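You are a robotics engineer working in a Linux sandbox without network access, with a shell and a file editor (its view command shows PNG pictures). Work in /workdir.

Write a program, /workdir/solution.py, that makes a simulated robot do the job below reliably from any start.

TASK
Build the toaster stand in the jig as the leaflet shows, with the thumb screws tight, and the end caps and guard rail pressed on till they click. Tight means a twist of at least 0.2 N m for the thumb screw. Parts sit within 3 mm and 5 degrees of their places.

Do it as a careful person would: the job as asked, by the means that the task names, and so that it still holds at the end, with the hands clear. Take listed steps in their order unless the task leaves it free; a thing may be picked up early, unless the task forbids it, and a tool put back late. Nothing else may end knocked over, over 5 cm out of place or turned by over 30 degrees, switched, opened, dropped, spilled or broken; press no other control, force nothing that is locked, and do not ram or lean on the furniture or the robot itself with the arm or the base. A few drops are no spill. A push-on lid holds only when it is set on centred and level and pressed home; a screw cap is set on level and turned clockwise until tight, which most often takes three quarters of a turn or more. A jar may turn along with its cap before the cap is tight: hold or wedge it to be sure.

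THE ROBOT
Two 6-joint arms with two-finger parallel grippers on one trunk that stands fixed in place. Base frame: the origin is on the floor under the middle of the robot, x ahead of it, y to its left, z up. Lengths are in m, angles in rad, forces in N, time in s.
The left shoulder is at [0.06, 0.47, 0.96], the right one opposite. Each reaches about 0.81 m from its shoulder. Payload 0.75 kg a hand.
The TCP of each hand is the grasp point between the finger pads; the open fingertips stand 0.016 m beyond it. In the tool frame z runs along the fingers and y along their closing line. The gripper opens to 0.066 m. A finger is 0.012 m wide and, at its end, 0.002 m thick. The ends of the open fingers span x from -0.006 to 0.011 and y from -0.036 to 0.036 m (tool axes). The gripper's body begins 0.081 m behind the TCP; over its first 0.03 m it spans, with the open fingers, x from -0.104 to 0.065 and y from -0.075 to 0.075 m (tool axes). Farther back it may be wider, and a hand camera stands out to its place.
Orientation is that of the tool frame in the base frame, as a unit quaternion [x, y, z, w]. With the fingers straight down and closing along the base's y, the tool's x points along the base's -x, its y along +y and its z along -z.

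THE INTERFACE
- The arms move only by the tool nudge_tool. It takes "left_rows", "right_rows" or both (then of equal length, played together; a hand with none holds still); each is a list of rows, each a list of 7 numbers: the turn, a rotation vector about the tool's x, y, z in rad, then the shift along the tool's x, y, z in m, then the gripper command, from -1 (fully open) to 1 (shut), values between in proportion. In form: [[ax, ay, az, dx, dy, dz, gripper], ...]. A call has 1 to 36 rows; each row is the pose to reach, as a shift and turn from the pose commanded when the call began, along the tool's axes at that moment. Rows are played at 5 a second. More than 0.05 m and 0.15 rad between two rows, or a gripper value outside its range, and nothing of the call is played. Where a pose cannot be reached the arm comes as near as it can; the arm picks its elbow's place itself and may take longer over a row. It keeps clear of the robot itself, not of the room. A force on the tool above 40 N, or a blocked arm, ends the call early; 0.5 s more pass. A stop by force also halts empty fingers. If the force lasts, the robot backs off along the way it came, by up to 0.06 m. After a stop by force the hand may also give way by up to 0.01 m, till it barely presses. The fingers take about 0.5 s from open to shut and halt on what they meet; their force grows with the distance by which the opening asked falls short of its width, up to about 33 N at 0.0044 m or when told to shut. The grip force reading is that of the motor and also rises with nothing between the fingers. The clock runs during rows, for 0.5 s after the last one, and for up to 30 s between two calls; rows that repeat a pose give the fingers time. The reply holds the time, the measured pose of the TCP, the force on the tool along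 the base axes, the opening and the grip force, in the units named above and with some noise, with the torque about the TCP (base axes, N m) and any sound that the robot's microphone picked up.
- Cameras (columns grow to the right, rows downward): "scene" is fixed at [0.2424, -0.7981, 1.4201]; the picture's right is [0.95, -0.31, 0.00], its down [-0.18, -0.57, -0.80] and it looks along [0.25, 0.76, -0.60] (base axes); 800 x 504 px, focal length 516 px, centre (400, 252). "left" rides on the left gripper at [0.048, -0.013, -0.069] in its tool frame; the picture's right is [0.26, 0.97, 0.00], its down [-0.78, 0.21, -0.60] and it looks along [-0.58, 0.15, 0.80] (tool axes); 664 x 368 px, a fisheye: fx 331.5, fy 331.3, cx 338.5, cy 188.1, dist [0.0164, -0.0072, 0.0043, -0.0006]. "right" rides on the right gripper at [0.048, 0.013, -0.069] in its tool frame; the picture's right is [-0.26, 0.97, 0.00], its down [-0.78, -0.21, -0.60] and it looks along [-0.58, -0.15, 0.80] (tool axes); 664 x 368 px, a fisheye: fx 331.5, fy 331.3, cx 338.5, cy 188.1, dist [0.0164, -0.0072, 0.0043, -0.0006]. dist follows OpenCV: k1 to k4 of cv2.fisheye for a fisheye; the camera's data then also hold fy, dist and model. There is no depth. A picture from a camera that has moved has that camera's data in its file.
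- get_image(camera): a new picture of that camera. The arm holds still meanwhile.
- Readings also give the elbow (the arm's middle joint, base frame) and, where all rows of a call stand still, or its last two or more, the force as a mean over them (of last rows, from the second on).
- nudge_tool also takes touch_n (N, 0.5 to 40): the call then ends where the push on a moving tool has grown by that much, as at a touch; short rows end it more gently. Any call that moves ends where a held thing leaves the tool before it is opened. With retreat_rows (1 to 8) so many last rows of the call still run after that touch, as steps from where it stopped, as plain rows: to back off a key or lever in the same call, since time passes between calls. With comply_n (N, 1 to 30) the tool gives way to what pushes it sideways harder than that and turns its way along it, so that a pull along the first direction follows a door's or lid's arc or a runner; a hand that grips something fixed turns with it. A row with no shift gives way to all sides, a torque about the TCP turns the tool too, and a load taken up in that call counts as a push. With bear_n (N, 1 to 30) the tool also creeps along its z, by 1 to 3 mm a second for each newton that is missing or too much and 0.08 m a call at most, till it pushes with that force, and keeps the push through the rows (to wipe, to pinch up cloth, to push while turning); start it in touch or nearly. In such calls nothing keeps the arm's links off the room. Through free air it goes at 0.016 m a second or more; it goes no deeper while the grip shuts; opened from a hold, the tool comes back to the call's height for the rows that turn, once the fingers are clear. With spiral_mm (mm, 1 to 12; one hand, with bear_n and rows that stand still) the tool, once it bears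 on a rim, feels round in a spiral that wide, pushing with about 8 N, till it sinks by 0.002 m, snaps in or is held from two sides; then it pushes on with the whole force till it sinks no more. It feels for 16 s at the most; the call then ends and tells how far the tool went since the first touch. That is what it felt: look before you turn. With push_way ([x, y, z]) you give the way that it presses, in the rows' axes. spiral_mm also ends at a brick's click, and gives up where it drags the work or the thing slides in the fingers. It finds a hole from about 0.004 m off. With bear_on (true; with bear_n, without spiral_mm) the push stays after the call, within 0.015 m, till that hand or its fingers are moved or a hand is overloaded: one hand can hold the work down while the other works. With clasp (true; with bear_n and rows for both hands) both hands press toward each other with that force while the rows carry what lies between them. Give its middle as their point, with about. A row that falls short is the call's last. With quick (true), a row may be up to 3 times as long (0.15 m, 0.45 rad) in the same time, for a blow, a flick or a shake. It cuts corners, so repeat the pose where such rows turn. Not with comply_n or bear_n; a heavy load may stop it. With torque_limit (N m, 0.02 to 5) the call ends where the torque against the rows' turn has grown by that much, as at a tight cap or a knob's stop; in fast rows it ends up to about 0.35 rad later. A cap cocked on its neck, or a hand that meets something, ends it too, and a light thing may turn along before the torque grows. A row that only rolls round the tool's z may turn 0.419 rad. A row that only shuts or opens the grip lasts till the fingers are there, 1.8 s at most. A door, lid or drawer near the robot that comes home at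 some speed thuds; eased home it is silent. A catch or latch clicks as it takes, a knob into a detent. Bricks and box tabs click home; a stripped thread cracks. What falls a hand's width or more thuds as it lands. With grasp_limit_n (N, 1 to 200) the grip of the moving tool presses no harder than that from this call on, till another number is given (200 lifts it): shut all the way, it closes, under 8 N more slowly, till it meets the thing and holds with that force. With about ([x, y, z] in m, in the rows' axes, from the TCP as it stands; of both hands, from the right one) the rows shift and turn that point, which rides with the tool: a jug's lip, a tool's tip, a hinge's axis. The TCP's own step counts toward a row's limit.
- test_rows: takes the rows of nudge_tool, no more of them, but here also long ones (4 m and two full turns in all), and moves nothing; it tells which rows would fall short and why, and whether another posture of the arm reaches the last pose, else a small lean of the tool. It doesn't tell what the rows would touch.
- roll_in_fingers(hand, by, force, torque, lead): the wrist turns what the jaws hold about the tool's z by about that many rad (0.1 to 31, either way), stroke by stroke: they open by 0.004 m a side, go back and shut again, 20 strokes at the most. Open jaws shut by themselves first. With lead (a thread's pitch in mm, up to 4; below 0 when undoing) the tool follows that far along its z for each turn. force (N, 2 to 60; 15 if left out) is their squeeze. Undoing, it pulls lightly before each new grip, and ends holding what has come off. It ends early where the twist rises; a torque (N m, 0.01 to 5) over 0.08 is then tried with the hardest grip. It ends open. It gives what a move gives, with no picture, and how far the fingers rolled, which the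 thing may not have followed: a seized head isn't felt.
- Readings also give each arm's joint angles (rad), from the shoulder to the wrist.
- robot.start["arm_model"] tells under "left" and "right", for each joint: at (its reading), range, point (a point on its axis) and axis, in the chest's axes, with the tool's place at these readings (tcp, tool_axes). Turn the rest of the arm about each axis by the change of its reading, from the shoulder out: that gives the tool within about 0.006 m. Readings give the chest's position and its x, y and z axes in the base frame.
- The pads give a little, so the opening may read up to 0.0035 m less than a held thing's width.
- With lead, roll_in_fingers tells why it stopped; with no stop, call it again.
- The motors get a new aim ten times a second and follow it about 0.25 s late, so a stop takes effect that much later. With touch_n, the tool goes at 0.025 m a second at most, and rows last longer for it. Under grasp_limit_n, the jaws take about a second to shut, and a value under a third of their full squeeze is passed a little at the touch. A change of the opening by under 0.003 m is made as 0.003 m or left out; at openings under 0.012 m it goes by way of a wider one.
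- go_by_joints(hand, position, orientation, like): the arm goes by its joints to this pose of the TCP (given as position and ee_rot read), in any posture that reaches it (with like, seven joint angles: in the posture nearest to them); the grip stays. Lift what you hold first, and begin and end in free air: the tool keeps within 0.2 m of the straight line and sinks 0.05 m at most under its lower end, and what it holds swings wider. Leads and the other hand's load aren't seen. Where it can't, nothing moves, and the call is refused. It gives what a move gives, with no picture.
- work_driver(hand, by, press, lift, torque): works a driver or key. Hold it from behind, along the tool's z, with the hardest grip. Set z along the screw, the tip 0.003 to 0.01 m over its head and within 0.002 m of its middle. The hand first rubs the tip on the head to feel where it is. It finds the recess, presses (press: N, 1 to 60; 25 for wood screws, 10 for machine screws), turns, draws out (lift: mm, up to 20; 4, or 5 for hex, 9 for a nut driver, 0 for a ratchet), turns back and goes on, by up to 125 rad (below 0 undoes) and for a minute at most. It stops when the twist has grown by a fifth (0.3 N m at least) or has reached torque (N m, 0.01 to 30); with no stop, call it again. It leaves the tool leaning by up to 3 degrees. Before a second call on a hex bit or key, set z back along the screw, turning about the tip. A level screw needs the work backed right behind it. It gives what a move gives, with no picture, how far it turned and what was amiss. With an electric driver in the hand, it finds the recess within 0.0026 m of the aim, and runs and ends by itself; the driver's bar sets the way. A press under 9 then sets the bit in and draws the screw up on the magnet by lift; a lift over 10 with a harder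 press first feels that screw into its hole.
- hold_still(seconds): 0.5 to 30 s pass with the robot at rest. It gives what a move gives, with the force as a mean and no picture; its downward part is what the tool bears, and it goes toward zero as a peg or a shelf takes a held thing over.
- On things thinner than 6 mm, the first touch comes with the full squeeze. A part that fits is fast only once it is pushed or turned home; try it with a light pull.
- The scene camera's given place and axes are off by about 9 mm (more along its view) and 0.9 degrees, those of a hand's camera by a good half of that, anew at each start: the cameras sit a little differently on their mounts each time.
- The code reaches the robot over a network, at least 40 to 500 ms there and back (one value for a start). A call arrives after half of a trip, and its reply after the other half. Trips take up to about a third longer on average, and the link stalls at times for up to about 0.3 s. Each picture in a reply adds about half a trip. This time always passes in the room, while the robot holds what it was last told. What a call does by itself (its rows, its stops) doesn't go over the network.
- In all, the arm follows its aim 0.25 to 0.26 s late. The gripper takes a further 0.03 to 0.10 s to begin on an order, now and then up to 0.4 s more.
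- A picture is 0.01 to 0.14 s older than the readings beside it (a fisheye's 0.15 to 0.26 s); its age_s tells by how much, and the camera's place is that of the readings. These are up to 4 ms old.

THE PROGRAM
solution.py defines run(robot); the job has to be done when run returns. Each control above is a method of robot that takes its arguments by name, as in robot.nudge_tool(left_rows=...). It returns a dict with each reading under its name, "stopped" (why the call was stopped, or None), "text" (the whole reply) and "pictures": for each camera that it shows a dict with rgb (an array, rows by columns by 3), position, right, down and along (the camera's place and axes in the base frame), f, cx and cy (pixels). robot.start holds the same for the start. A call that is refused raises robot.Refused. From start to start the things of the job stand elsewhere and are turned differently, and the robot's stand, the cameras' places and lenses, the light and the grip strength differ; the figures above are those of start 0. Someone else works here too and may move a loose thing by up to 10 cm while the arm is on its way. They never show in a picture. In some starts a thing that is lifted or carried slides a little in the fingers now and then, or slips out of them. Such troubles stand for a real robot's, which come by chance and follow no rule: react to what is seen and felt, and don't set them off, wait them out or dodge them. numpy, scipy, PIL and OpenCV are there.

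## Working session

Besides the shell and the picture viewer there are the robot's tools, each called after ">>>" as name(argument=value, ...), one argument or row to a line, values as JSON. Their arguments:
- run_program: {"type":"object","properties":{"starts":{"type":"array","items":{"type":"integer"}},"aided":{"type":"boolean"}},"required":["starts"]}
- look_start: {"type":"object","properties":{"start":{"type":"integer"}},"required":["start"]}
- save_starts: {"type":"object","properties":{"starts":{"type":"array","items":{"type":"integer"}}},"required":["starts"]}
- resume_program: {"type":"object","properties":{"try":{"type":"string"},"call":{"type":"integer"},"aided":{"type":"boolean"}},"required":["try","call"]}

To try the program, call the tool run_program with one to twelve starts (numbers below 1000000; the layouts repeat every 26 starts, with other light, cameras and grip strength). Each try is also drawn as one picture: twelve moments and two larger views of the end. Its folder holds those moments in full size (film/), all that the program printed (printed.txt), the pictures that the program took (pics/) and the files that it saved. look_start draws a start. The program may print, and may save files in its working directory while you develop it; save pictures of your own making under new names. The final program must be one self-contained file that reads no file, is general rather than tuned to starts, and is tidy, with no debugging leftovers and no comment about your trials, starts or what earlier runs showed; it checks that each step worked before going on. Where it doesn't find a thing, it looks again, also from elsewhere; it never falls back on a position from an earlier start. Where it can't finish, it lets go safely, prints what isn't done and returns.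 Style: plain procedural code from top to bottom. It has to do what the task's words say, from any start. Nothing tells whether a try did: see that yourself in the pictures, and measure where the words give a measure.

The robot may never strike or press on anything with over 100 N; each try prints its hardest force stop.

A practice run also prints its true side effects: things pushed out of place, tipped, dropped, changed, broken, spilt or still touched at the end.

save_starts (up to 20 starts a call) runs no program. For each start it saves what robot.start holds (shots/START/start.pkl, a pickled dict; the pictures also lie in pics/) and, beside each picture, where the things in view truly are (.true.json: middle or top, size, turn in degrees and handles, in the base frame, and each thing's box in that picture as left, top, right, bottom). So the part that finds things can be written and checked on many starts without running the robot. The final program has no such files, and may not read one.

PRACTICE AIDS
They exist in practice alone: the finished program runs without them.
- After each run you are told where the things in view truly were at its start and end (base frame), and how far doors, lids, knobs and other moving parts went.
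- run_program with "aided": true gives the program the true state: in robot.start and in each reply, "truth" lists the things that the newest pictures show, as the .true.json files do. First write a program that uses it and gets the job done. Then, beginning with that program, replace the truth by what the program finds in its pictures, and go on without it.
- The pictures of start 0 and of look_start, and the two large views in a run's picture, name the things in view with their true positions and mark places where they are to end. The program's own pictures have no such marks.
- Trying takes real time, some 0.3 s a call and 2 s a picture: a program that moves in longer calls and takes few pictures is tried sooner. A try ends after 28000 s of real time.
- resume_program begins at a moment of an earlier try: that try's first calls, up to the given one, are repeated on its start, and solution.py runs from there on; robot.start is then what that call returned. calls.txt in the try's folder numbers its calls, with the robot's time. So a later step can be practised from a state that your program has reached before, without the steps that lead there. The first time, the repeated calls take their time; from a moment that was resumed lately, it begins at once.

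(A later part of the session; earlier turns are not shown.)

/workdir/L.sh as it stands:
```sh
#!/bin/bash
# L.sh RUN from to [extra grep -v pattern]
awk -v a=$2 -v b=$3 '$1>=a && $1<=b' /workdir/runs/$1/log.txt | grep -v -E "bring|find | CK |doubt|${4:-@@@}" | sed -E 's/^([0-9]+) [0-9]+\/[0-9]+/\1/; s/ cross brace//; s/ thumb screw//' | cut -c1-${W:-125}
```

>>> run_program(
  starts=[212,213,214,215,216,217,218,219,220,221,222,223],
)

```text
start 212: the program ran to its end; ended at 3102 s after 1303 calls; force stops 8, the hardest at 40 N; side effects: ts screw1 is still touched; picture: runs/051_start212/film.png
truly, at the start (base frame, m): assembly jig middle [0.603, -0.04, 0.764], turned -90.0 degrees; side frame middle [0.53, -0.399, 0.851], turned 90.0 degrees; side frame middle [0.53, -0.464, 0.851], turned 90.0 degrees; cross brace middle [0.53, -0.257, 0.764], turned 0.0 degrees; cross brace middle [0.524, -0.296, 0.764], turned 175.0 degrees; cross brace middle [0.53, -0.345, 0.764], turned 0.0 degrees; steel shelf middle [0.529, 0.268, 0.77], turned 1.0 degrees; utensil hook middle [0.418, 0.06, 0.784], turned -90.0 degrees; utensil hook middle [0.407, 0.107, 0.754], turned 68.0 degrees; utensil hook middle [0.424, -0.177, 0.754], turned 101.0 degrees; utensil hook middle [0.418, -0.09, 0.784], turned -90.0 degrees; utensil hook middle [0.418, -0.14, 0.784], turned -90.0 degrees; guard rail middle [0.527, 0.411, 0.781], turned 1.0 degrees; thumb screw middle [0.37, 0.09, 0.758], turned 6.0 degrees; end cap middle [0.361, -0.072, 0.758], turned -90.0 degrees; thumb screw middle [0.342, 0.048, 0.757], turned 134.0 degrees
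truly, at the end (base frame, m): assembly jig middle [0.598, -0.037, 0.764], turned -90.0 degrees; side frame middle [0.598, 0.094, 0.855], turned -90.0 degrees; side frame middle [0.597, -0.167, 0.854], turned 90.0 degrees; cross brace middle [0.597, -0.037, 0.81], turned 90.0 degrees; cross brace middle [0.657, -0.037, 0.81], turned 90.0 degrees; cross brace middle [0.537, -0.037, 0.81], turned 90.0 degrees; steel shelf middle [0.592, -0.037, 0.931], turned -90.0 degrees; utensil hook middle [0.418, 0.06, 0.784], turned -90.0 degrees; utensil hook middle [0.406, 0.107, 0.754], turned 68.0 degrees; utensil hook middle [0.424, -0.177, 0.754], turned 101.0 degrees; utensil hook middle [0.418, -0.09, 0.784], turned -90.0 degrees; utensil hook middle [0.418, -0.14, 0.784], turned -90.0 degrees; guard rail middle [0.527, 0.411, 0.781], turned 1.0 degrees; thumb screw middle [0.37, 0.09, 0.758], turned 6.0 degrees; end cap middle [0.361, -0.072, 0.758], turned -90.0 degrees; thumb screw middle [0.643, 0.104, 0.935], turned -78.0 degrees
back cross brace: it cannot be set in as it is held
back cross brace: it has turned in the fingers
back cross brace: it has snapped round in the fingers
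back cross brace: the fingers have missed it
back cross brace: it has shifted in the fingers
back cross brace: it is not where it was
front cross brace: it has snapped round in the fingers
front cross brace: it has shifted in the fingers
back left thumb screw: it is not where it was
dev time limit

start 213: the program ran to its end; ended at 2893 s after 1200 calls; force stops 1, the hardest at 40 N; side effects: ts hook1 on the floor; picture: runs/051_start213/film.png
truly, at the start (base frame, m): assembly jig middle [0.553, -0.04, 0.764], turned -90.0 degrees; side frame middle [0.468, -0.41, 0.851], turned 90.0 degrees; side frame middle [0.468, -0.475, 0.851], turned 90.0 degrees; cross brace middle [0.468, -0.268, 0.764], turned 0.0 degrees; cross brace middle [0.468, -0.312, 0.764], turned 0.0 degrees; cross brace middle [0.468, -0.356, 0.764], turned 0.0 degrees; steel shelf middle [0.473, 0.272, 0.77], turned 0.0 degrees; utensil hook middle [0.311, 0.144, 0.756], turned -65.0 degrees; utensil hook middle [0.354, 0.008, 0.754], turned 82.0 degrees; utensil hook middle [0.396, -0.18, 0.765], turned 53.0 degrees; utensil hook middle [0.285, 0.122, 0.76], turned -150.0 degrees; utensil hook middle [0.351, -0.144, 0.754], turned -164.0 degrees; guard rail middle [0.473, 0.415, 0.781], turned 0.0 degrees; thumb screw middle [0.282, 0.093, 0.755], turned 129.0 degrees; end cap middle [0.311, -0.072, 0.758], turned -90.0 degrees; thumb screw middle [0.379, 0.118, 0.758], turned 12.0 degrees
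truly, at the end (base frame, m): assembly jig middle [0.553, -0.04, 0.764], turned -90.0 degrees; side frame middle [0.554, 0.09, 0.854], turned -90.0 degrees; side frame middle [0.553, -0.17, 0.854], turned 90.0 degrees; cross brace middle [0.493, -0.04, 0.809], turned -90.0 degrees; cross brace middle [0.553, -0.04, 0.809], turned -90.0 degrees; cross brace middle [0.613, -0.04, 0.809], turned -90.0 degrees; steel shelf middle [0.547, -0.039, 0.931], turned -90.0 degrees; utensil hook middle [0.441, -0.089, 0.925], turned -90.0 degrees; utensil hook middle [0.396, -0.181, 0.765], turned 53.0 degrees; utensil hook middle [0.441, 0.011, 0.925], turned -90.0 degrees; utensil hook middle [0.441, -0.039, 0.925], turned -90.0 degrees; guard rail middle [0.631, -0.04, 0.958], turned -90.0 degrees; thumb screw middle [0.508, -0.18, 0.933], turned -150.0 degrees; end cap middle [0.655, -0.18, 0.956], turned -1.0 degrees; thumb screw middle [0.599, 0.1, 0.933], turned -50.0 degrees; end cap middle [0.45, -0.18, 0.956], turned 0.0 degrees
hook: it has slipped out of the fingers
dev time limit

start 214: the program ran to its end; ended at 2873 s after 1328 calls; force stops 0; side effects: none; picture: runs/051_start214/film.png
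truly, at the start (base frame, m): assembly jig middle [0.553, -0.19, 0.764], turned -90.0 degrees; side frame middle [0.468, -0.56, 0.851], turned 90.0 degrees; side frame middle [0.468, -0.625, 0.851], turned 90.0 degrees; cross brace middle [0.468, -0.418, 0.764], turned 0.0 degrees; cross brace middle [0.468, -0.462, 0.764], turned 0.0 degrees; cross brace middle [0.468, -0.506, 0.764], turned 0.0 degrees; steel shelf middle [0.473, 0.122, 0.77], turned 0.0 degrees; utensil hook middle [0.368, -0.09, 0.784], turned -90.0 degrees; utensil hook middle [0.377, -0.347, 0.754], turned 123.0 degrees; utensil hook middle [0.368, -0.19, 0.784], turned -90.0 degrees; utensil hook middle [0.352, -0.117, 0.754], turned -6.0 degrees; utensil hook middle [0.355, -0.225, 0.754], turned 17.0 degrees; guard rail middle [0.473, 0.265, 0.781], turned 0.0 degrees; thumb screw middle [0.277, -0.066, 0.749], turned 23.0 degrees; end cap middle [0.311, -0.222, 0.758], turned -90.0 degrees; thumb screw middle [0.311, -0.083, 0.77], turned -90.0 degrees
truly, at the end (base frame, m): assembly jig middle [0.553, -0.19, 0.764], turned -90.0 degrees; side frame middle [0.553, -0.06, 0.854], turned -90.0 degrees; side frame middle [0.553, -0.319, 0.854], turned 90.0 degrees; cross brace middle [0.553, -0.19, 0.809], turned 90.0 degrees; cross brace middle [0.613, -0.19, 0.809], turned 90.0 degrees; cross brace middle [0.493, -0.19, 0.809], turned 90.0 degrees; steel shelf middle [0.548, -0.19, 0.931], turned -90.0 degrees; utensil hook middle [0.442, -0.189, 0.925], turned -90.0 degrees; utensil hook middle [0.442, -0.289, 0.925], turned -90.0 degrees; utensil hook middle [0.442, -0.239, 0.925], turned -90.0 degrees; utensil hook middle [0.442, -0.09, 0.925], turned -90.0 degrees; utensil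 hook middle [0.442, -0.139, 0.925], turned -90.0 degrees; guard rail middle [0.632, -0.189, 0.958], turned -90.0 degrees; thumb screw middle [0.508, -0.05, 0.933], turned -24.0 degrees; end cap middle [0.451, -0.05, 0.956], turned -90.0 degrees; thumb screw middle [0.598, -0.329, 0.933], turned 152.0 degrees
back left thumb screw: it is not where it was
back left end cap: it has shifted in the fingers
hook: it is not where it was
hook 4: it has slipped out of the fingers
The toaster stand is built.

start 215: the program ran to its end; ended at 2752 s after 1185 calls; force stops 0; side effects: none; picture: runs/051_start215/film.png
truly, at the start (base frame, m): assembly jig middle [0.553, -0.19, 0.764], turned -90.0 degrees; side frame middle [0.468, -0.56, 0.851], turned 90.0 degrees; side frame middle [0.468, -0.625, 0.851], turned 90.0 degrees; cross brace middle [0.546, -0.374, 0.747], turned 1.0 degrees; cross brace middle [0.468, -0.462, 0.764], turned 0.0 degrees; cross brace middle [0.468, -0.506, 0.764], turned 0.0 degrees; steel shelf middle [0.473, 0.122, 0.77], turned 0.0 degrees; utensil hook middle [0.363, -0.041, 0.754], turned 150.0 degrees; utensil hook middle [0.374, -0.145, 0.784], turned 37.0 degrees; utensil hook middle [0.368, -0.19, 0.784], turned -90.0 degrees; utensil hook middle [0.368, -0.24, 0.784], turned -92.0 degrees; utensil hook middle [0.369, -0.27, 0.754], turned -102.0 degrees; guard rail middle [0.473, 0.265, 0.781], turned 0.0 degrees; thumb screw middle [0.311, -0.037, 0.77], turned -90.0 degrees; end cap middle [0.311, -0.222, 0.758], turned -90.0 degrees; thumb screw middle [0.311, -0.083, 0.77], turned -90.0 degrees
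truly, at the end (base frame, m): assembly jig middle [0.552, -0.191, 0.764], turned -90.0 degrees; side frame middle [0.553, -0.061, 0.854], turned -90.0 degrees; side frame middle [0.552, -0.32, 0.854], turned 90.0 degrees; cross brace middle [0.493, -0.19, 0.809], turned 89.0 degrees; cross brace middle [0.612, -0.19, 0.809], turned -90.0 degrees; cross brace middle [0.552, -0.19, 0.809], turned 89.0 degrees; steel shelf middle [0.546, -0.191, 0.931], turned -91.0 degrees; utensil hook middle [0.441, -0.089, 0.925], turned -91.0 degrees; utensil hook middle [0.44, -0.19, 0.925], turned -90.0 degrees; utensil hook middle [0.441, -0.139, 0.925], turned -91.0 degrees; utensil hook middle [0.439, -0.289, 0.926], turned -90.0 degrees; guard rail middle [0.631, -0.191, 0.958], turned -91.0 degrees; thumb screw middle [0.508, -0.051, 0.933], turned 167.0 degrees; end cap middle [0.451, -0.05, 0.956], turned 180.0 degrees; thumb screw middle [0.506, -0.33, 0.933], turned -94.0 degrees; end cap middle [0.654, -0.331, 0.956], turned 180.0 degrees
back right thumb screw: it is out of reach
The toaster stand is built.

start 216: the program ran to its end; ended at 2717 s after 1066 calls; force stops 0; side effects: ts cap3 is still touched; picture: runs/051_start216/film.png
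truly, at the start (base frame, m): assembly jig middle [0.603, -0.14, 0.764], turned -90.0 degrees; side frame middle [0.518, -0.51, 0.851], turned 90.0 degrees; side frame middle [0.518, -0.575, 0.851], turned 90.0 degrees; cross brace middle [0.518, -0.368, 0.764], turned 0.0 degrees; cross brace middle [0.518, -0.412, 0.764], turned 0.0 degrees; cross brace middle [0.518, -0.456, 0.764], turned 0.0 degrees; steel shelf middle [0.525, 0.167, 0.77], turned 0.0 degrees; utensil hook middle [0.415, -0.002, 0.754], turned 93.0 degrees; utensil hook middle [0.412, -0.281, 0.754], turned -39.0 degrees; utensil hook middle [0.42, -0.134, 0.754], turned -131.0 degrees; utensil hook middle [0.418, -0.19, 0.784], turned -90.0 degrees; utensil hook middle [0.418, -0.24, 0.784], turned -90.0 degrees; guard rail middle [0.526, 0.31, 0.781], turned 0.0 degrees; thumb screw middle [0.361, 0.013, 0.77], turned -90.0 degrees; end cap middle [0.361, -0.172, 0.758], turned -90.0 degrees; thumb screw middle [0.38, -0.012, 0.758], turned 76.0 degrees
truly, at the end (base frame, m): assembly jig middle [0.575, -0.177, 0.764], turned -92.0 degrees; side frame middle [0.581, -0.047, 0.854], turned -92.0 degrees; side frame middle [0.57, -0.307, 0.854], turned 88.0 degrees; cross brace middle [0.516, -0.174, 0.809], turned 88.0 degrees; cross brace middle [0.636, -0.179, 0.809], turned 88.0 degrees; cross brace middle [0.576, -0.177, 0.809], turned 88.0 degrees; steel shelf middle [0.569, -0.177, 0.931], turned -92.0 degrees; utensil hook middle [0.419, 0.007, 0.754], turned 91.0 degrees; utensil hook middle [0.407, -0.273, 0.754], turned -41.0 degrees; utensil hook middle [0.42, -0.126, 0.754], turned -133.0 degrees; utensil hook middle [0.416, -0.181, 0.784], turned -92.0 degrees; utensil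 hook middle [0.414, -0.231, 0.784], turned -92.0 degrees; guard rail middle [0.526, 0.31, 0.781], turned 0.0 degrees; thumb screw middle [0.524, -0.315, 0.933], turned -134.0 degrees; end cap middle [0.36, -0.161, 0.758], turned -92.0 degrees; thumb screw middle [0.537, -0.035, 0.933], turned 166.0 degrees
middle cross brace: it does not go in
dev time limit

start 217: the program ran to its end; ended at 3152 s after 1310 calls; force stops 51, the hardest at 40 N; side effects: none; picture: runs/051_start217/film.png
truly, at the start (base frame, m): assembly jig middle [0.553, -0.04, 0.764], turned -90.0 degrees; side frame middle [0.487, -0.409, 0.851], turned 89.0 degrees; side frame middle [0.486, -0.473, 0.851], turned 89.0 degrees; cross brace middle [0.491, -0.266, 0.764], turned -1.0 degrees; cross brace middle [0.49, -0.31, 0.764], turned -1.0 degrees; cross brace middle [0.488, -0.354, 0.764], turned -1.0 degrees; steel shelf middle [0.501, 0.269, 0.77], turned 1.0 degrees; utensil hook middle [0.378, 0.118, 0.754], turned 156.0 degrees; utensil hook middle [0.351, -0.17, 0.754], turned 92.0 degrees; utensil hook middle [0.337, -0.019, 0.755], turned -6.0 degrees; utensil hook middle [0.402, -0.038, 0.756], turned -165.0 degrees; utensil hook middle [0.361, -0.139, 0.784], turned -89.0 degrees; guard rail middle [0.499, 0.412, 0.781], turned 1.0 degrees; thumb screw middle [0.298, 0.113, 0.77], turned -89.0 degrees; end cap middle [0.302, -0.072, 0.758], turned -89.0 degrees; thumb screw middle [0.299, 0.067, 0.77], turned -89.0 degrees
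truly, at the end (base frame, m): assembly jig middle [0.554, -0.04, 0.764], turned -90.0 degrees; side frame middle [0.554, 0.09, 0.854], turned -90.0 degrees; side frame middle [0.554, -0.17, 0.854], turned 90.0 degrees; cross brace middle [0.614, -0.04, 0.809], turned -90.0 degrees; cross brace middle [0.554, -0.04, 0.809], turned -90.0 degrees; cross brace middle [0.494, -0.04, 0.809], turned -90.0 degrees; steel shelf middle [0.548, -0.04, 0.931], turned -90.0 degrees; utensil hook middle [0.442, -0.04, 0.926], turned -91.0 degrees; utensil hook middle [0.442, 0.06, 0.925], turned -92.0 degrees; utensil hook middle [0.442, 0.009, 0.926], turned -90.0 degrees; utensil hook middle [0.442, -0.09, 0.925], turned -90.0 degrees; utensil hook middle [0.442, -0.14, 0.926], turned -90.0 degrees; guard rail middle [0.633, -0.04, 0.958], turned -90.0 degrees; thumb screw middle [0.599, 0.1, 0.933], turned -47.0 degrees; end cap middle [0.656, 0.1, 0.956], turned 0.0 degrees; thumb screw middle [0.509, 0.099, 0.933], turned -79.0 degrees
left side frame: it has turned in the fingers
left side frame: there is no way there
left side frame: it cannot be set in as it is held
The toaster stand is built.

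start 218: the program ran to its end; ended at 2444 s after 1181 calls; force stops 0; side effects: none; picture: runs/051_start218/film.png
truly, at the start (base frame, m): assembly jig middle [0.553, -0.24, 0.764], turned -90.0 degrees; side frame middle [0.468, -0.61, 0.851], turned 90.0 degrees; side frame middle [0.468, -0.675, 0.851], turned 90.0 degrees; cross brace middle [0.468, -0.468, 0.764], turned 0.0 degrees; cross brace middle [0.468, -0.512, 0.764], turned 0.0 degrees; cross brace middle [0.468, -0.556, 0.764], turned 0.0 degrees; steel shelf middle [0.473, 0.072, 0.77], turned 0.0 degrees; utensil hook middle [0.359, -0.227, 0.754], turned 81.0 degrees; utensil hook middle [0.368, -0.19, 0.784], turned -92.0 degrees; utensil hook middle [0.373, -0.102, 0.754], turned 161.0 degrees; utensil hook middle [0.368, -0.29, 0.784], turned -90.0 degrees; utensil hook middle [0.373, -0.403, 0.754], turned 101.0 degrees; guard rail middle [0.473, 0.215, 0.781], turned 0.0 degrees; thumb screw middle [0.308, -0.053, 0.749], turned 61.0 degrees; end cap middle [0.311, -0.272, 0.758], turned -90.0 degrees; thumb screw middle [0.285, -0.13, 0.758], turned -128.0 degrees
truly, at the end (base frame, m): assembly jig middle [0.553, -0.24, 0.764], turned -90.0 degrees; side frame middle [0.553, -0.109, 0.854], turned -90.0 degrees; side frame middle [0.553, -0.37, 0.854], turned 90.0 degrees; cross brace middle [0.613, -0.24, 0.809], turned -90.0 degrees; cross brace middle [0.493, -0.239, 0.809], turned 90.0 degrees; cross brace middle [0.553, -0.24, 0.809], turned 90.0 degrees; steel shelf middle [0.547, -0.239, 0.931], turned -90.0 degrees; utensil hook middle [0.441, -0.239, 0.926], turned -90.0 degrees; utensil hook middle [0.44, -0.189, 0.925], turned -91.0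 degrees; utensil hook middle [0.441, -0.339, 0.925], turned -90.0 degrees; utensil hook middle [0.441, -0.289, 0.925], turned -90.0 degrees; utensil hook middle [0.44, -0.139, 0.925], turned -89.0 degrees; guard rail middle [0.631, -0.239, 0.958], turned -90.0 degrees; thumb screw middle [0.508, -0.38, 0.933], turned -82.0 degrees; end cap middle [0.45, -0.38, 0.956], turned -90.0 degrees; thumb screw middle [0.508, -0.1, 0.933], turned -70.0 degrees
The toaster stand is built.

start 219: the program ran to its end; ended at 2668 s after 1253 calls; force stops 0; side effects: none; picture: runs/051_start219/film.png
truly, at the start (base frame, m): assembly jig middle [0.553, -0.04, 0.764], turned -90.0 degrees; side frame middle [0.468, -0.41, 0.851], turned 90.0 degrees; side frame middle [0.468, -0.475, 0.851], turned 90.0 degrees; cross brace middle [0.538, -0.254, 0.764], turned 169.0 degrees; cross brace middle [0.468, -0.312, 0.764], turned 0.0 degrees; cross brace middle [0.468, -0.356, 0.764], turned 0.0 degrees; steel shelf middle [0.46, 0.271, 0.77], turned -2.0 degrees; utensil hook middle [0.372, 0.028, 0.754], turned -111.0 degrees; utensil hook middle [0.375, -0.097, 0.784], turned 34.0 degrees; utensil hook middle [0.367, -0.039, 0.754], turned -140.0 degrees; utensil hook middle [0.373, -0.186, 0.754], turned 66.0 degrees; utensil hook middle [0.368, -0.14, 0.784], turned -90.0 degrees; guard rail middle [0.466, 0.414, 0.781], turned -2.0 degrees; thumb screw middle [0.311, 0.113, 0.77], turned -90.0 degrees; end cap middle [0.311, -0.072, 0.758], turned -90.0 degrees; thumb screw middle [0.311, 0.067, 0.77], turned -90.0 degrees
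truly, at the end (base frame, m): assembly jig middle [0.553, -0.04, 0.764], turned -90.0 degrees; side frame middle [0.553, 0.09, 0.854], turned -90.0 degrees; side frame middle [0.553, -0.17, 0.854], turned 90.0 degrees; cross brace middle [0.493, -0.039, 0.809], turned -90.0 degrees; cross brace middle [0.613, -0.04, 0.809], turned -90.0 degrees; cross brace middle [0.553, -0.04, 0.809], turned -90.0 degrees; steel shelf middle [0.547, -0.04, 0.931], turned -90.0 degrees; utensil hook middle [0.441, 0.06, 0.925], turned -90.0 degrees; utensil hook middle [0.441, 0.01, 0.925], turned -90.0 degrees; utensil hook middle [0.44, -0.04, 0.926], turned -90.0 degrees; utensil hook middle [0.44, -0.139, 0.925], turned -91.0 degrees; utensil hook middle [0.44, -0.089, 0.926], turned -90.0 degrees; guard rail middle [0.631, -0.04, 0.958], turned -90.0 degrees; thumb screw middle [0.598, 0.099, 0.933], turned -40.0 degrees; end cap middle [0.45, -0.179, 0.956], turned 0.0 degrees; thumb screw middle [0.598, -0.18, 0.933], turned -157.0 degrees
front left end cap: it has rolled away
hook: it is not where it was
The toaster stand is built.

start 220: the program ran to its end; ended at 2641 s after 1285 calls; force stops 0; side effects: ts hook0 is still touched; picture: runs/051_start220/film.png
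truly, at the start (base frame, m): assembly jig middle [0.653, -0.19, 0.764], turned -90.0 degrees; side frame middle [0.568, -0.56, 0.851], turned 90.0 degrees; side frame middle [0.568, -0.625, 0.851], turned 90.0 degrees; cross brace middle [0.568, -0.418, 0.764], turned 0.0 degrees; cross brace middle [0.568, -0.462, 0.764], turned 0.0 degrees; cross brace middle [0.568, -0.506, 0.764], turned 0.0 degrees; steel shelf middle [0.563, 0.112, 0.77], turned -1.0 degrees; utensil hook middle [0.519, -0.103, 0.768], turned -104.0 degrees; utensil hook middle [0.468, -0.14, 0.784], turned -90.0 degrees; utensil hook middle [0.445, -0.212, 0.754], turned 35.0 degrees; utensil hook middle [0.463, -0.355, 0.754], turned 119.0 degrees; utensil hook middle [0.52, -0.203, 0.768], turned -5.0 degrees; guard rail middle [0.564, 0.255, 0.781], turned -1.0 degrees; thumb screw middle [0.456, -0.053, 0.758], turned -43.0 degrees; end cap middle [0.411, -0.222, 0.758], turned -90.0 degrees; thumb screw middle [0.411, -0.083, 0.77], turned -90.0 degrees
truly, at the end (base frame, m): assembly jig middle [0.618, -0.235, 0.764], turned -93.0 degrees; side frame middle [0.625, -0.105, 0.854], turned -93.0 degrees; side frame middle [0.611, -0.365, 0.854], turned 87.0 degrees; cross brace middle [0.558, -0.232, 0.809], turned 87.0 degrees; cross brace middle [0.618, -0.234, 0.809], turned 87.0 degrees; cross brace middle [0.678, -0.237, 0.809], turned 87.0 degrees; steel shelf middle [0.611, -0.234, 0.931], turned -93.0 degrees; utensil hook middle [0.463, -0.314, 0.956], turned -140.0 degrees; utensil hook middle [0.508, -0.179, 0.926], turned -93.0 degrees; utensil hook middle [0.44, -0.21, 0.754], turned 32.0 degrees; utensil hook middle [0.5, -0.328, 0.925], turned -93.0 degrees;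 utensil hook middle [0.505, -0.228, 0.925], turned -94.0 degrees; guard rail middle [0.696, -0.239, 0.958], turned -93.0 degrees; thumb screw middle [0.58, -0.093, 0.933], turned -148.0 degrees; end cap middle [0.508, -0.369, 0.956], turned 177.0 degrees; thumb screw middle [0.566, -0.372, 0.933], turned -164.0 degrees
hook: it is not where it was
dev time limit

start 221: the program ran to its end; ended at 3114 s after 1186 calls; force stops 0; side effects: ts hook3 is still touched; picture: runs/051_start221/film.png
truly, at the start (base frame, m): assembly jig middle [0.553, -0.09, 0.764], turned -90.0 degrees; side frame middle [0.468, -0.46, 0.851], turned 90.0 degrees; side frame middle [0.468, -0.525, 0.851], turned 90.0 degrees; cross brace middle [0.517, -0.276, 0.747], turned -1.0 degrees; cross brace middle [0.468, -0.362, 0.764], turned 0.0 degrees; cross brace middle [0.468, -0.406, 0.764], turned 0.0 degrees; steel shelf middle [0.473, 0.222, 0.77], turned 0.0 degrees; utensil hook middle [0.36, -0.004, 0.754], turned -153.0 degrees; utensil hook middle [0.368, -0.04, 0.784], turned -90.0 degrees; utensil hook middle [0.367, -0.085, 0.754], turned 79.0 degrees; utensil hook middle [0.363, -0.139, 0.754], turned -88.0 degrees; utensil hook middle [0.35, -0.254, 0.754], turned 111.0 degrees; guard rail middle [0.473, 0.365, 0.781], turned 0.0 degrees; thumb screw middle [0.347, 0.071, 0.758], turned -97.0 degrees; end cap middle [0.311, -0.122, 0.758], turned -90.0 degrees; thumb screw middle [0.288, 0.044, 0.756], turned 117.0 degrees
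truly, at the end (base frame, m): assembly jig middle [0.553, -0.09, 0.764], turned -90.0 degrees; side frame middle [0.554, 0.04, 0.854], turned -90.0 degrees; side frame middle [0.553, -0.22, 0.854], turned 90.0 degrees; cross brace middle [0.493, -0.09, 0.809], turned 90.0 degrees; cross brace middle [0.553, -0.09, 0.809], turned -90.0 degrees; steel shelf middle [0.547, -0.09, 0.931], turned -90.0 degrees; utensil hook middle [0.441, -0.04, 0.926], turned -90.0 degrees; utensil hook middle [0.441, -0.14, 0.925], turned -89.0 degrees; utensil hook middle [0.441, -0.089, 0.926], turned -90.0 degrees; utensil hook middle [0.364, -0.137, 0.754], turned -87.0 degrees; utensil hook middle [0.441, 0.01, 0.925], turned -90.0 degrees; guard rail middle [0.631, -0.09, 0.958], turned -90.0 degrees; thumb screw middle [0.599, 0.05, 0.933], turned 117.0 degrees; end cap middle [0.656, 0.05, 0.956], turned 89.0 degrees; thumb screw middle [0.508, -0.229, 0.933], turned 100.0 degrees; end cap middle [0.656, -0.23, 0.956], turned 1.0 degrees
back left end cap: the fingers have missed it
dev time limit

start 222: the program ran to its end; ended at 2501 s after 1157 calls; force stops 2, the hardest at 40 N; side effects: none; picture: runs/051_start222/film.png
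truly, at the start (base frame, m): assembly jig middle [0.553, -0.14, 0.764], turned -90.0 degrees; side frame middle [0.444, -0.508, 0.851], turned 92.0 degrees; side frame middle [0.445, -0.573, 0.851], turned 92.0 degrees; cross brace middle [0.349, -0.355, 0.764], turned 178.0 degrees; cross brace middle [0.441, -0.41, 0.764], turned 2.0 degrees; cross brace middle [0.442, -0.454, 0.764], turned 2.0 degrees; steel shelf middle [0.464, 0.167, 0.77], turned 2.0 degrees; utensil hook middle [0.363, -0.039, 0.784], turned -89.0 degrees; utensil hook middle [0.364, -0.089, 0.784], turned -89.0 degrees; utensil hook middle [0.365, -0.139, 0.784], turned -89.0 degrees; utensil hook middle [0.358, -0.288, 0.754], turned 93.0 degrees; utensil hook middle [0.366, -0.239, 0.784], turned -89.0 degrees; guard rail middle [0.46, 0.31, 0.781], turned 2.0 degrees; thumb screw middle [0.305, 0.013, 0.77], turned -89.0 degrees; end cap middle [0.308, -0.172, 0.758], turned -89.0 degrees; thumb screw middle [0.274, -0.041, 0.754], turned 162.0 degrees
truly, at the end (base frame, m): assembly jig middle [0.554, -0.139, 0.764], turned -90.0 degrees; side frame middle [0.555, -0.009, 0.854], turned -90.0 degrees; side frame middle [0.553, -0.27, 0.854], turned 90.0 degrees; cross brace middle [0.614, -0.14, 0.809], turned 90.0 degrees; cross brace middle [0.554, -0.139, 0.809], turned 90.0 degrees; cross brace middle [0.495, -0.139, 0.809], turned 90.0 degrees; steel shelf middle [0.548, -0.14, 0.931], turned -90.0 degrees; utensil hook middle [0.442, -0.138, 0.925], turned -92.0 degrees; utensil hook middle [0.442, -0.239, 0.925], turned -89.0 degrees; utensil hook middle [0.442, -0.188, 0.925], turned -91.0 degrees; utensil hook middle [0.443, -0.039, 0.925], turned -90.0 degrees;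 utensil hook middle [0.443, -0.088, 0.925], turned -91.0 degrees; guard rail middle [0.633, -0.14, 0.958], turned 90.0 degrees; thumb screw middle [0.6, 0.001, 0.933], turned -68.0 degrees; end cap middle [0.451, -0.279, 0.956], turned -90.0 degrees; thumb screw middle [0.51, 0.001, 0.933], turned -171.0 degrees
The toaster stand is built.

start 223: the program ran to its end; ended at 2860 s after 1286 calls; force stops 0; side effects: none; picture: runs/051_start223/film.png
truly, at the start (base frame, m): assembly jig middle [0.553, -0.14, 0.764], turned -90.0 degrees; side frame middle [0.443, -0.506, 0.851], turned 92.0 degrees; side frame middle [0.445, -0.571, 0.851], turned 92.0 degrees; cross brace middle [0.437, -0.364, 0.764], turned 2.0 degrees; cross brace middle [0.452, -0.4, 0.764], turned -179.0 degrees; cross brace middle [0.441, -0.452, 0.764], turned 2.0 degrees; steel shelf middle [0.473, 0.172, 0.77], turned 0.0 degrees; utensil hook middle [0.368, -0.04, 0.784], turned -90.0 degrees; utensil hook middle [0.351, -0.109, 0.754], turned 179.0 degrees; utensil hook middle [0.368, -0.14, 0.784], turned -90.0 degrees; utensil hook middle [0.348, 0.014, 0.754], turned 35.0 degrees; utensil hook middle [0.357, -0.272, 0.754], turned 167.0 degrees; guard rail middle [0.473, 0.315, 0.781], turned 0.0 degrees; thumb screw middle [0.301, 0.052, 0.753], turned 86.0 degrees; end cap middle [0.311, -0.172, 0.758], turned -90.0 degrees; thumb screw middle [0.311, -0.033, 0.77], turned -90.0 degrees
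truly, at the end (base frame, m): assembly jig middle [0.554, -0.139, 0.764], turned -90.0 degrees; side frame middle [0.555, -0.009, 0.854], turned -90.0 degrees; side frame middle [0.554, -0.269, 0.854], turned 90.0 degrees; cross brace middle [0.555, -0.139, 0.809], turned 90.0 degrees; cross brace middle [0.494, -0.139, 0.809], turned -90.0 degrees; cross brace middle [0.615, -0.14, 0.809], turned 90.0 degrees; steel shelf middle [0.549, -0.139, 0.931], turned -90.0 degrees; utensil hook middle [0.443, -0.139, 0.925], turned -92.0 degrees; utensil hook middle [0.443, -0.239, 0.926], turned -90.0 degrees; utensil hook middle [0.443, -0.189, 0.925], turned -91.0 degrees; utensil hook middle [0.443, -0.039, 0.926], turned -91.0 degrees; utensil hook middle [0.443, -0.089, 0.925], turned -90.0 degrees; guard rail middle [0.634, -0.14, 0.958], turned 90.0 degrees; thumb screw middle [0.51, 0.001, 0.933], turned 166.0 degrees; end cap middle [0.658, 0.0, 0.956], turned -90.0 degrees; thumb screw middle [0.6, 0.0, 0.933], turned -70.0 degrees
back cross brace: it has snapped round in the fingers
front left end cap: it is not where it was
The toaster stand is built.
```

```bash
cd /workdir; uptime; for s in 212 213 214 215 216 217 218 219 220 221 222 223; do echo "$s $(tail -1 runs/051_start$s/log.txt | cut -c1-90) | $(stat -c %y runs/051_start$s/log.txt | cut -c12-19)"; done; for s in 187 201 203; do echo "045 $s $(tail -1 runs/045_start$s/log.txt | cut -c1-90)"; done; rm -rf runs/051*/pics; df -h . | tail -1
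```

```text
 23:43:01 up 1 day,  6:16,  0 users,  load average: 0.00, 0.00, 0.06
212 1264 5740/358 bring 0.44 -0.98 | 23:14:50
213 1199 5999/227 CK hook | 23:18:31
214 1328 5697/230 from home [-0.0 -0.6 -0.2] 0.08 | 23:14:05
215 1185 5656/196 from home [0.3 0.8 -0.1] -0.41 | 23:12:48
216 1066 6002/144 sink -2.00 is 1.26 0.53 29.4 | 23:19:10
217 1310 5837/244 from home [-1.2 -0.0 0.0] 0.06 | 23:16:58
218 1181 5241/173 from home [-0.3 -1.0 -0.1] 0.04 | 23:07:11
219 1253 5168/206 from home [-0.3 -0.3 -0.2] -0.14 | 23:05:52
220 1284 5993/213 PLAN hook 29 direct 2.39 r t11 az1 m5 [-15   0  10] -> r t71 az-3 m9 [-15    | 23:18:56
221 1186 6001/199 shut 28.9 of 29.5 | 23:18:31
222 1157 5218/160 from home [-0.9 -0.6 -0.1] -0.15 | 23:06:47
223 1286 5887/192 from home [-1.8 -0.6 -0.2] 0.02 | 23:16:36
045 187 1587 4210/333 from home [-0.1 -0.2 -0.1] 0.08
045 201 1538 4457/224 from home [35.8 15.6 -0.4] -9.57
045 203 1213 3175/198 from home [-0.8 -0.0 -0.1] -0.14
/dev/vda        252G   24G   59G  29% /
```

```bash
cd /workdir && grep -n "TROUBLE\|PLAN\|CK" runs/051_start212/log.txt | grep -v " CK " | cut -c1-150 | head -90
```

```text
26:42 236/35 PLAN draw 1.99 l t0 az-28 m9 [-97   3  22] -> l t0 az-28 m9 [-97   3  22]  0
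34:55 291/36 PLAN none
36:55 291/36 PLAN none
38:55 291/36 PLAN none
40:55 291/36 PLAN none
42:55 295/37 PLAN frame 7 hand over 4.62 r t90 az-74 m9 [-20   4 162] -> l t38 az2 m9 [ 19   0 163]  0
54:65 323/38 PLAN frame 7 hand over 4.87 r t90 az-75 m5 [-24   4 162] -> l t84 az-136 m9 [ 20  -4 162]  0
66:80 386/40 PLAN frame 7 direct 1.69 l t82 az-135 m5 [ 19  -6 163] -> l t91 az-74 m9 [ 19  -6 163] left side frame 0
89:103 462/42 PLAN frame 8 direct 2.16 r t30 az2 m9 [ 16   0 167] -> r t30 az1 m9 [ 16   0 167] right side frame 0
100:112 481/42 PLAN frame 8 direct 2.13 r t30 az1 m5 [ 17   0 168] -> r t30 az1 m9 [ 17   0 168] right side frame 0
125:137 555/46 PLAN brace 12 hand over 8.16 r t15 az-2 m9 [-60   0  10] -> l t41 az-68 m9 [19  4  3]  0
136:146 574/47 PLAN brace 12 hand over 9.81 r t16 az-6 m5 [-60   1  12] -> l t37 az-58 m9 [20  5  6]  1
149:162 624/49 PLAN brace 12 stop 8.52 l t36 az-60 m5 [21  4  4] -> l t45 az-29 m9 [21  4  4] middle cross brace 0
170:192 731/53 PLAN brace 12 direct 3.65 r t51 az13 m9 [-18   6   5] -> r t51 az14 m9 [-18   6   5] back cross brace 0
183:207 784/55 PLAN none
184:211 793/55 TROUBLE it cannot be set in as it is held
194:221 823/60 PLAN brace 13 hand over 8.45 r t15 az-1 m5 [-55   0   9] -> l t52 az-86 m9 [0 6 5]  0
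206:233 856/61 PLAN brace 13 hand over 13.35 r t15 az-1 m5 [-54  -1   8] -> l t48 az-51 m9 [ 2 -6  5]  0
220:250 914/62 PLAN brace 13 hand over 8.75 l t47 az-51 m5 [  1 -13  10] -> r t54 az153 m9 [-57   5   4]  0
232:265 955/63 PLAN brace 13 direct 7.01 r t56 az153 m5 [-57   3   2] -> r t50 az1 m9 [-57   3   2] back cross brace 0
268:324 1315/72 TROUBLE it has turned in the fingers
270:324 1315/72 PLAN brace 13 direct 6.37 r t50 az1 m5 [-56   0   0] -> r t66 az0 m9 [-56   0   0] back cross brace 0
276:343 1395/74 TROUBLE it has snapped round in the fingers
278:343 1396/75 PLAN brace 13 hand over 10.13 r t68 az1 m5 [-57  -2   0] -> l t47 az-78 m9 [-1  4  3]  0
288:357 1458/77 TROUBLE the fingers have missed it
290:357 1459/78 PLAN brace 13 hand over 9.74 r t10 az113 m5 [-57   0  -1] -> l t51 az-26 m9 [20  6  5]  0
307:377 1537/80 PLAN brace 13 stop 6.26 l t64 az-35 m5 [22  5  5] -> l t53 az-25 m9 [22  5  5] middle cross brace 0
317:398 1710/123 TROUBLE it has shifted in the fingers
319:398 1710/124 PLAN brace 13 stop 5.70 l t54 az-25 m5 [22  5  5] -> l t53 az-25 m9 [22  5  5] middle cross brace 0
368:471 2163/154 TROUBLE it has shifted in the fingers
370:471 2164/154 PLAN none
371:471 2166/157 PLAN back hand over 3.23 l t60 az-27 m5 [20  7  3] -> r t44 az103 m5 [-31   0   7] 
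379:478 2244/159 TROUBLE it is not where it was
381:478 2244/159 PLAN none
382:478 2247/161 PLAN back hand over 2.53 l t52 az-20 m5 [21  5  4] -> r t30 az120 m5 [-30   0   7] 
387:486 2276/163 TROUBLE it has snapped round in the fingers
389:486 2276/163 PLAN none
390:486 2278/165 PLAN back hand over 3.32 l t56 az-22 m5 [21  0 -7] -> r t29 az38 m5 [-24   0   4] 
400:503 2349/167 TROUBLE it cannot be set in as it is held
402:503 2350/168 PLAN none
403:508 2378/168 TROUBLE it cannot be set in as it is held
413:517 2405/174 PLAN brace 14 hand over 8.26 r t15 az-5 m5 [-35   0   9] -> l t55 az-87 m9 [20  6  5]  0
424:527 2436/175 PLAN brace 14 hand over 7.35 r t15 az-3 m5 [-34  -1  12] -> l t55 az-85 m9 [20  6  5]  0
438:544 2485/177 PLAN brace 14 stop 6.16 l t56 az-86 m5 [21  5  4] -> l t54 az-25 m9 [21  5  4] middle cross brace 0
473:592 2733/185 TROUBLE it has turned in the fingers
475:592 2733/185 PLAN brace 14 stop 7.00 l t54 az-26 m5 [17 -1  0] -> l t65 az-24 m9 [17 -1  0] middle cross brace 0
500:624 2850/192 PLAN brace 14 direct 3.47 r t51 az13 m9 [-18   6   5] -> r t51 az13 m9 [-18   6   5] back cross brace 0
511:637 2899/193 PLAN brace 14 direct 3.05 r t51 az14 m5 [-19   5   4] -> r t56 az12 m9 [-19   5   4] back cross brace 0
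546:697 3156/201 TROUBLE it has snapped round in the fingers
548:697 3156/202 PLAN brace 14 hand over 9.20 r t59 az11 m5 [-18   6   2] -> l t53 az-141 m9 [-57  -3   3]  0
561:714 3234/205 PLAN brace 14 stop 7.72 l t54 az-141 m5 [-57  -3   2] -> l t48 az1 m9 [-57  -3   2] middle cross brace 0
584:750 3393/210 PLAN brace 14 direct 3.49 r t52 az13 m9 [18 -6  5] -> r t51 az14 m9 [18 -6  5] back cross brace 0
595:762 3444/212 PLAN brace 14 direct 3.30 r t51 az13 m5 [20 -4  3] -> r t53 az12 m9 [20 -4  3] back cross brace 0
618:793 3564/216 PLAN brace 29 hand over 5.77 r t23 az2 m9 [-37   0   8] -> l t47 az-90 m9 [20  6  5]  0
629:802 3587/217 PLAN brace 29 hand over 5.20 r t23 az5 m5 [-35  -1   9] -> l t44 az-84 m9 [20  6  5]  0
642:818 3650/219 PLAN brace 29 direct 3.20 l t45 az-84 m5 [19  5  4] -> l t55 az-24 m9 [19  5  4] middle cross brace 0
688:876 3923/230 PLAN none
694:887 3976/241 PLAN brace 30 hand over 6.73 r t12 az35 m9 [-64   0  10] -> l t47 az-27 m9 [18  6  5]  0
704:895 4003/242 PLAN brace 30 hand over 4.76 r t11 az36 m5 [-66  -1  12] -> l t57 az1 m9 [18  6  5]  0
717:909 4043/244 PLAN brace 30 direct 2.39 l t60 az0 m5 [19  6  5] -> l t51 az-13 m9 [19  6  5] front cross brace 0
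740:952 4215/252 TROUBLE it has snapped round in the fingers
742:952 4217/253 PLAN brace 30 hand over 5.47 l t52 az-13 m5 [17 -7 -3] -> r t34 az43 m9 [-17   5   5]  0
754:968 4300/260 PLAN brace 30 direct 2.45 r t33 az44 m5 [-17   5   5] -> r t42 az0 m9 [-17   5   5] front cross brace 0
786:1026 4674/310 TROUBLE it has shifted in the fingers
788:1026 4674/311 PLAN brace 30 direct 1.97 r t37 az2 m5 [-18  -1   7] -> r t36 az1 m9 [-18  -1   7] front cross brace 0
818:1062 4877/327 PLAN shelf 6 hand over 11.37 l t15 az2 m9 [-97  -1  23] -> r t28 az57 m9 [-84 -27   9]  0
828:1071 4911/328 PLAN shelf 6 hand over 10.76 l t65 az-73 m5 [-97  -1  23] -> r t24 az53 m9 [-84 -33   9]  0
844:1091 4990/331 PLAN shelf 6 direct 3.52 r t21 az54 m5 [-82 -33   8] -> r t86 az17 m9 [-82 -33   8] shelf 0
872:1117 5074/337 PLAN screw 20 direct 0.99 r t39 az114 m9 [ 0  2 28] -> r t40 az60 m9 [ 0  2 28] back right thumb screw 0
884:1130 5118/338 PLAN screw 20 direct 0.95 r t39 az113 m5 [-1  5 28] -> r t43 az61 m9 [-1  5 28] back right thumb screw 0
910:1216 5572/346 PLAN screw 23 direct 2.73 l t15 az-176 m9 [ 0  6 30] -> l t50 az-60 m9 [ 0  6 30] back left thumb screw 0
912:1219 5584/346 TROUBLE it is not where it was
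915:1229 5615/352 PLAN screw 31 direct 3.55 l t46 az4 m9 [ 0 10 23] -> l t60 az-75 m9 [ 0 10 23] back left thumb screw 0
926:1239 5645/353 PLAN screw 31 direct 1.49 l t45 az5 m5 [ 0  9 23] -> l t60 az-74 m9 [ 0  9 23] back left thumb screw 0
```

```bash
cd /workdir && W=170 ./L.sh 051_start212 186 345 'view \|find ' | head -130
```

```text
192 seen middle 0.91 313.0 True
192 view left (0.93 213) 
192 view right (0.90 102) 
192 PLAN brace 12 direct 3.65 r t51 az13 m9 [-18   6   5] -> r t51 az14 m9 [-18   6   5] back 0
196 before brace 12 (0.93 228) 
199 before brace 12 (0.90 236) 
203 shut 18.6 of 21.1
206 lifted 18.2
207 held 0.89 194.0 [0.0 0.0 0.0 0.0 -0.0 0.1] op 18.2
207 view right (0.91 192) 
207 PLAN none
211 TROUBLE it cannot be set in as it is held
221 PLAN brace 13 hand over 8.45 r t15 az-1 m5 [-55   0   9] -> l t52 az-86 m9 [0 6 5]  0
225 before brace 13 (0.87 164) 
227 before brace 13 (0.88 169) 
231 shut 14.1 of 15.0
232 lifted 14.1
233 held 0.95 136.0 [-0.0 -0.0 -0.1 -0.3 -0.1 0.1] op 14.1
233 view right (0.94 131) 
233 PLAN brace 13 hand over 13.35 r t15 az-1 m5 [-54  -1   8] -> l t48 az-51 m9 [ 2 -6  5]  0
236 held 0.91 134.0 [0.3 0.3 0.5 -0.6 -0.4 0.9] op 14.1
236 view right (0.90 138) 
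239 before brace 13 (0.93 213) 
242 before brace 13 (0.88 224) 
246 shut 19.8 of 21.1
250 held 0.87 206.0 [0.0 0.0 0.0 -0.0 -0.0 0.0] op 19.8
250 view left (0.86 204) 
250 PLAN brace 13 hand over 8.75 l t47 az-51 m5 [  1 -13  10] -> r t54 az153 m9 [-57   5   4]  0
252 held 0.92 206.0 [0.5 -0.1 -0.3 -0.7 0.3 -0.4] op 19.8
252 view left (0.92 207) 
255 before brace 13 (0.78 267) 
257 before brace 13 (0.83 235) 
260 shut 17.6 of 21.1
265 held 0.78 180.0 [-0.0 -0.0 -0.0 0.1 0.0 -0.1] op 17.6
265 view right (0.79 179) 
265 PLAN brace 13 direct 7.01 r t56 az153 m5 [-57   3   2] -> r t50 az1 m9 [-57   3   2] back 0
292 held far 0.66 555.0 [-1.0 0.6 -1.4 0.2 -2.0 4.5]
292 held 0.59 565.0 [-0.0 0.2 -0.5 0.1 -0.3 0.0] op 17.3
292 view right (0.62 171) 
292 view left (0.90 99) 
292 view left (0.74 17) 
292 view left (0.53 57) 
292 view left (0.82 106) 
292 view left (0.86 100) 
294 view left (0.97 90) 
297 view left (0.85 88) 
301 sink 12.0 is 13.6 1.89 17.3
302 sink 4.00 is 15.0 5.58 17.3
303 wiggled 5.47
304 sink -3.00 is 5.42 3.80 17.3
305 wiggled 4.54
306 wiggled 4.78
307 !! nudge_tool stopped in row 4 (right hand): the force on the tool passed its limit at 40 N (the readings are from after the stop); the commanded pose is now the meas
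320 held far 0.89 617.0 [0.7 13.1 0.7 -3.7 2.1 4.5]
320 held 0.64 586.0 [0.1 0.3 -0.6 1.9 1.0 1.5] op 15.7
320 view right (0.93 170) 
320 view left (0.88 128) 
320 view left (0.93 118) 
320 view left (0.92 104) 
320 view left (0.89 64) 
320 view left (0.96 31) 
322 view left (0.88 123) 
324 view left (0.79 51) 
324 TROUBLE it has turned in the fingers
324 PLAN brace 13 direct 6.37 r t50 az1 m5 [-56   0   0] -> r t66 az0 m9 [-56   0   0] back 0
343 holes [0.0 0.0 0.0 0.0 0.0 0.0] [0.0 0.0 0.0 0.0 0.0 0.0]
343 view right (0.89 113) 
343 view left (0.90 141) 
343 view left (0.95 138) 
343 TROUBLE it has snapped round in the fingers
343 PLAN brace 13 hand over 10.13 r t68 az1 m5 [-57  -2   0] -> l t47 az-78 m9 [-1  4  3]  0
345 held 0.87 108.0 [54.8 -1.4 0.2 0.2 1.0 -3.6] op 12.2
345 view right (0.88 108) 
```

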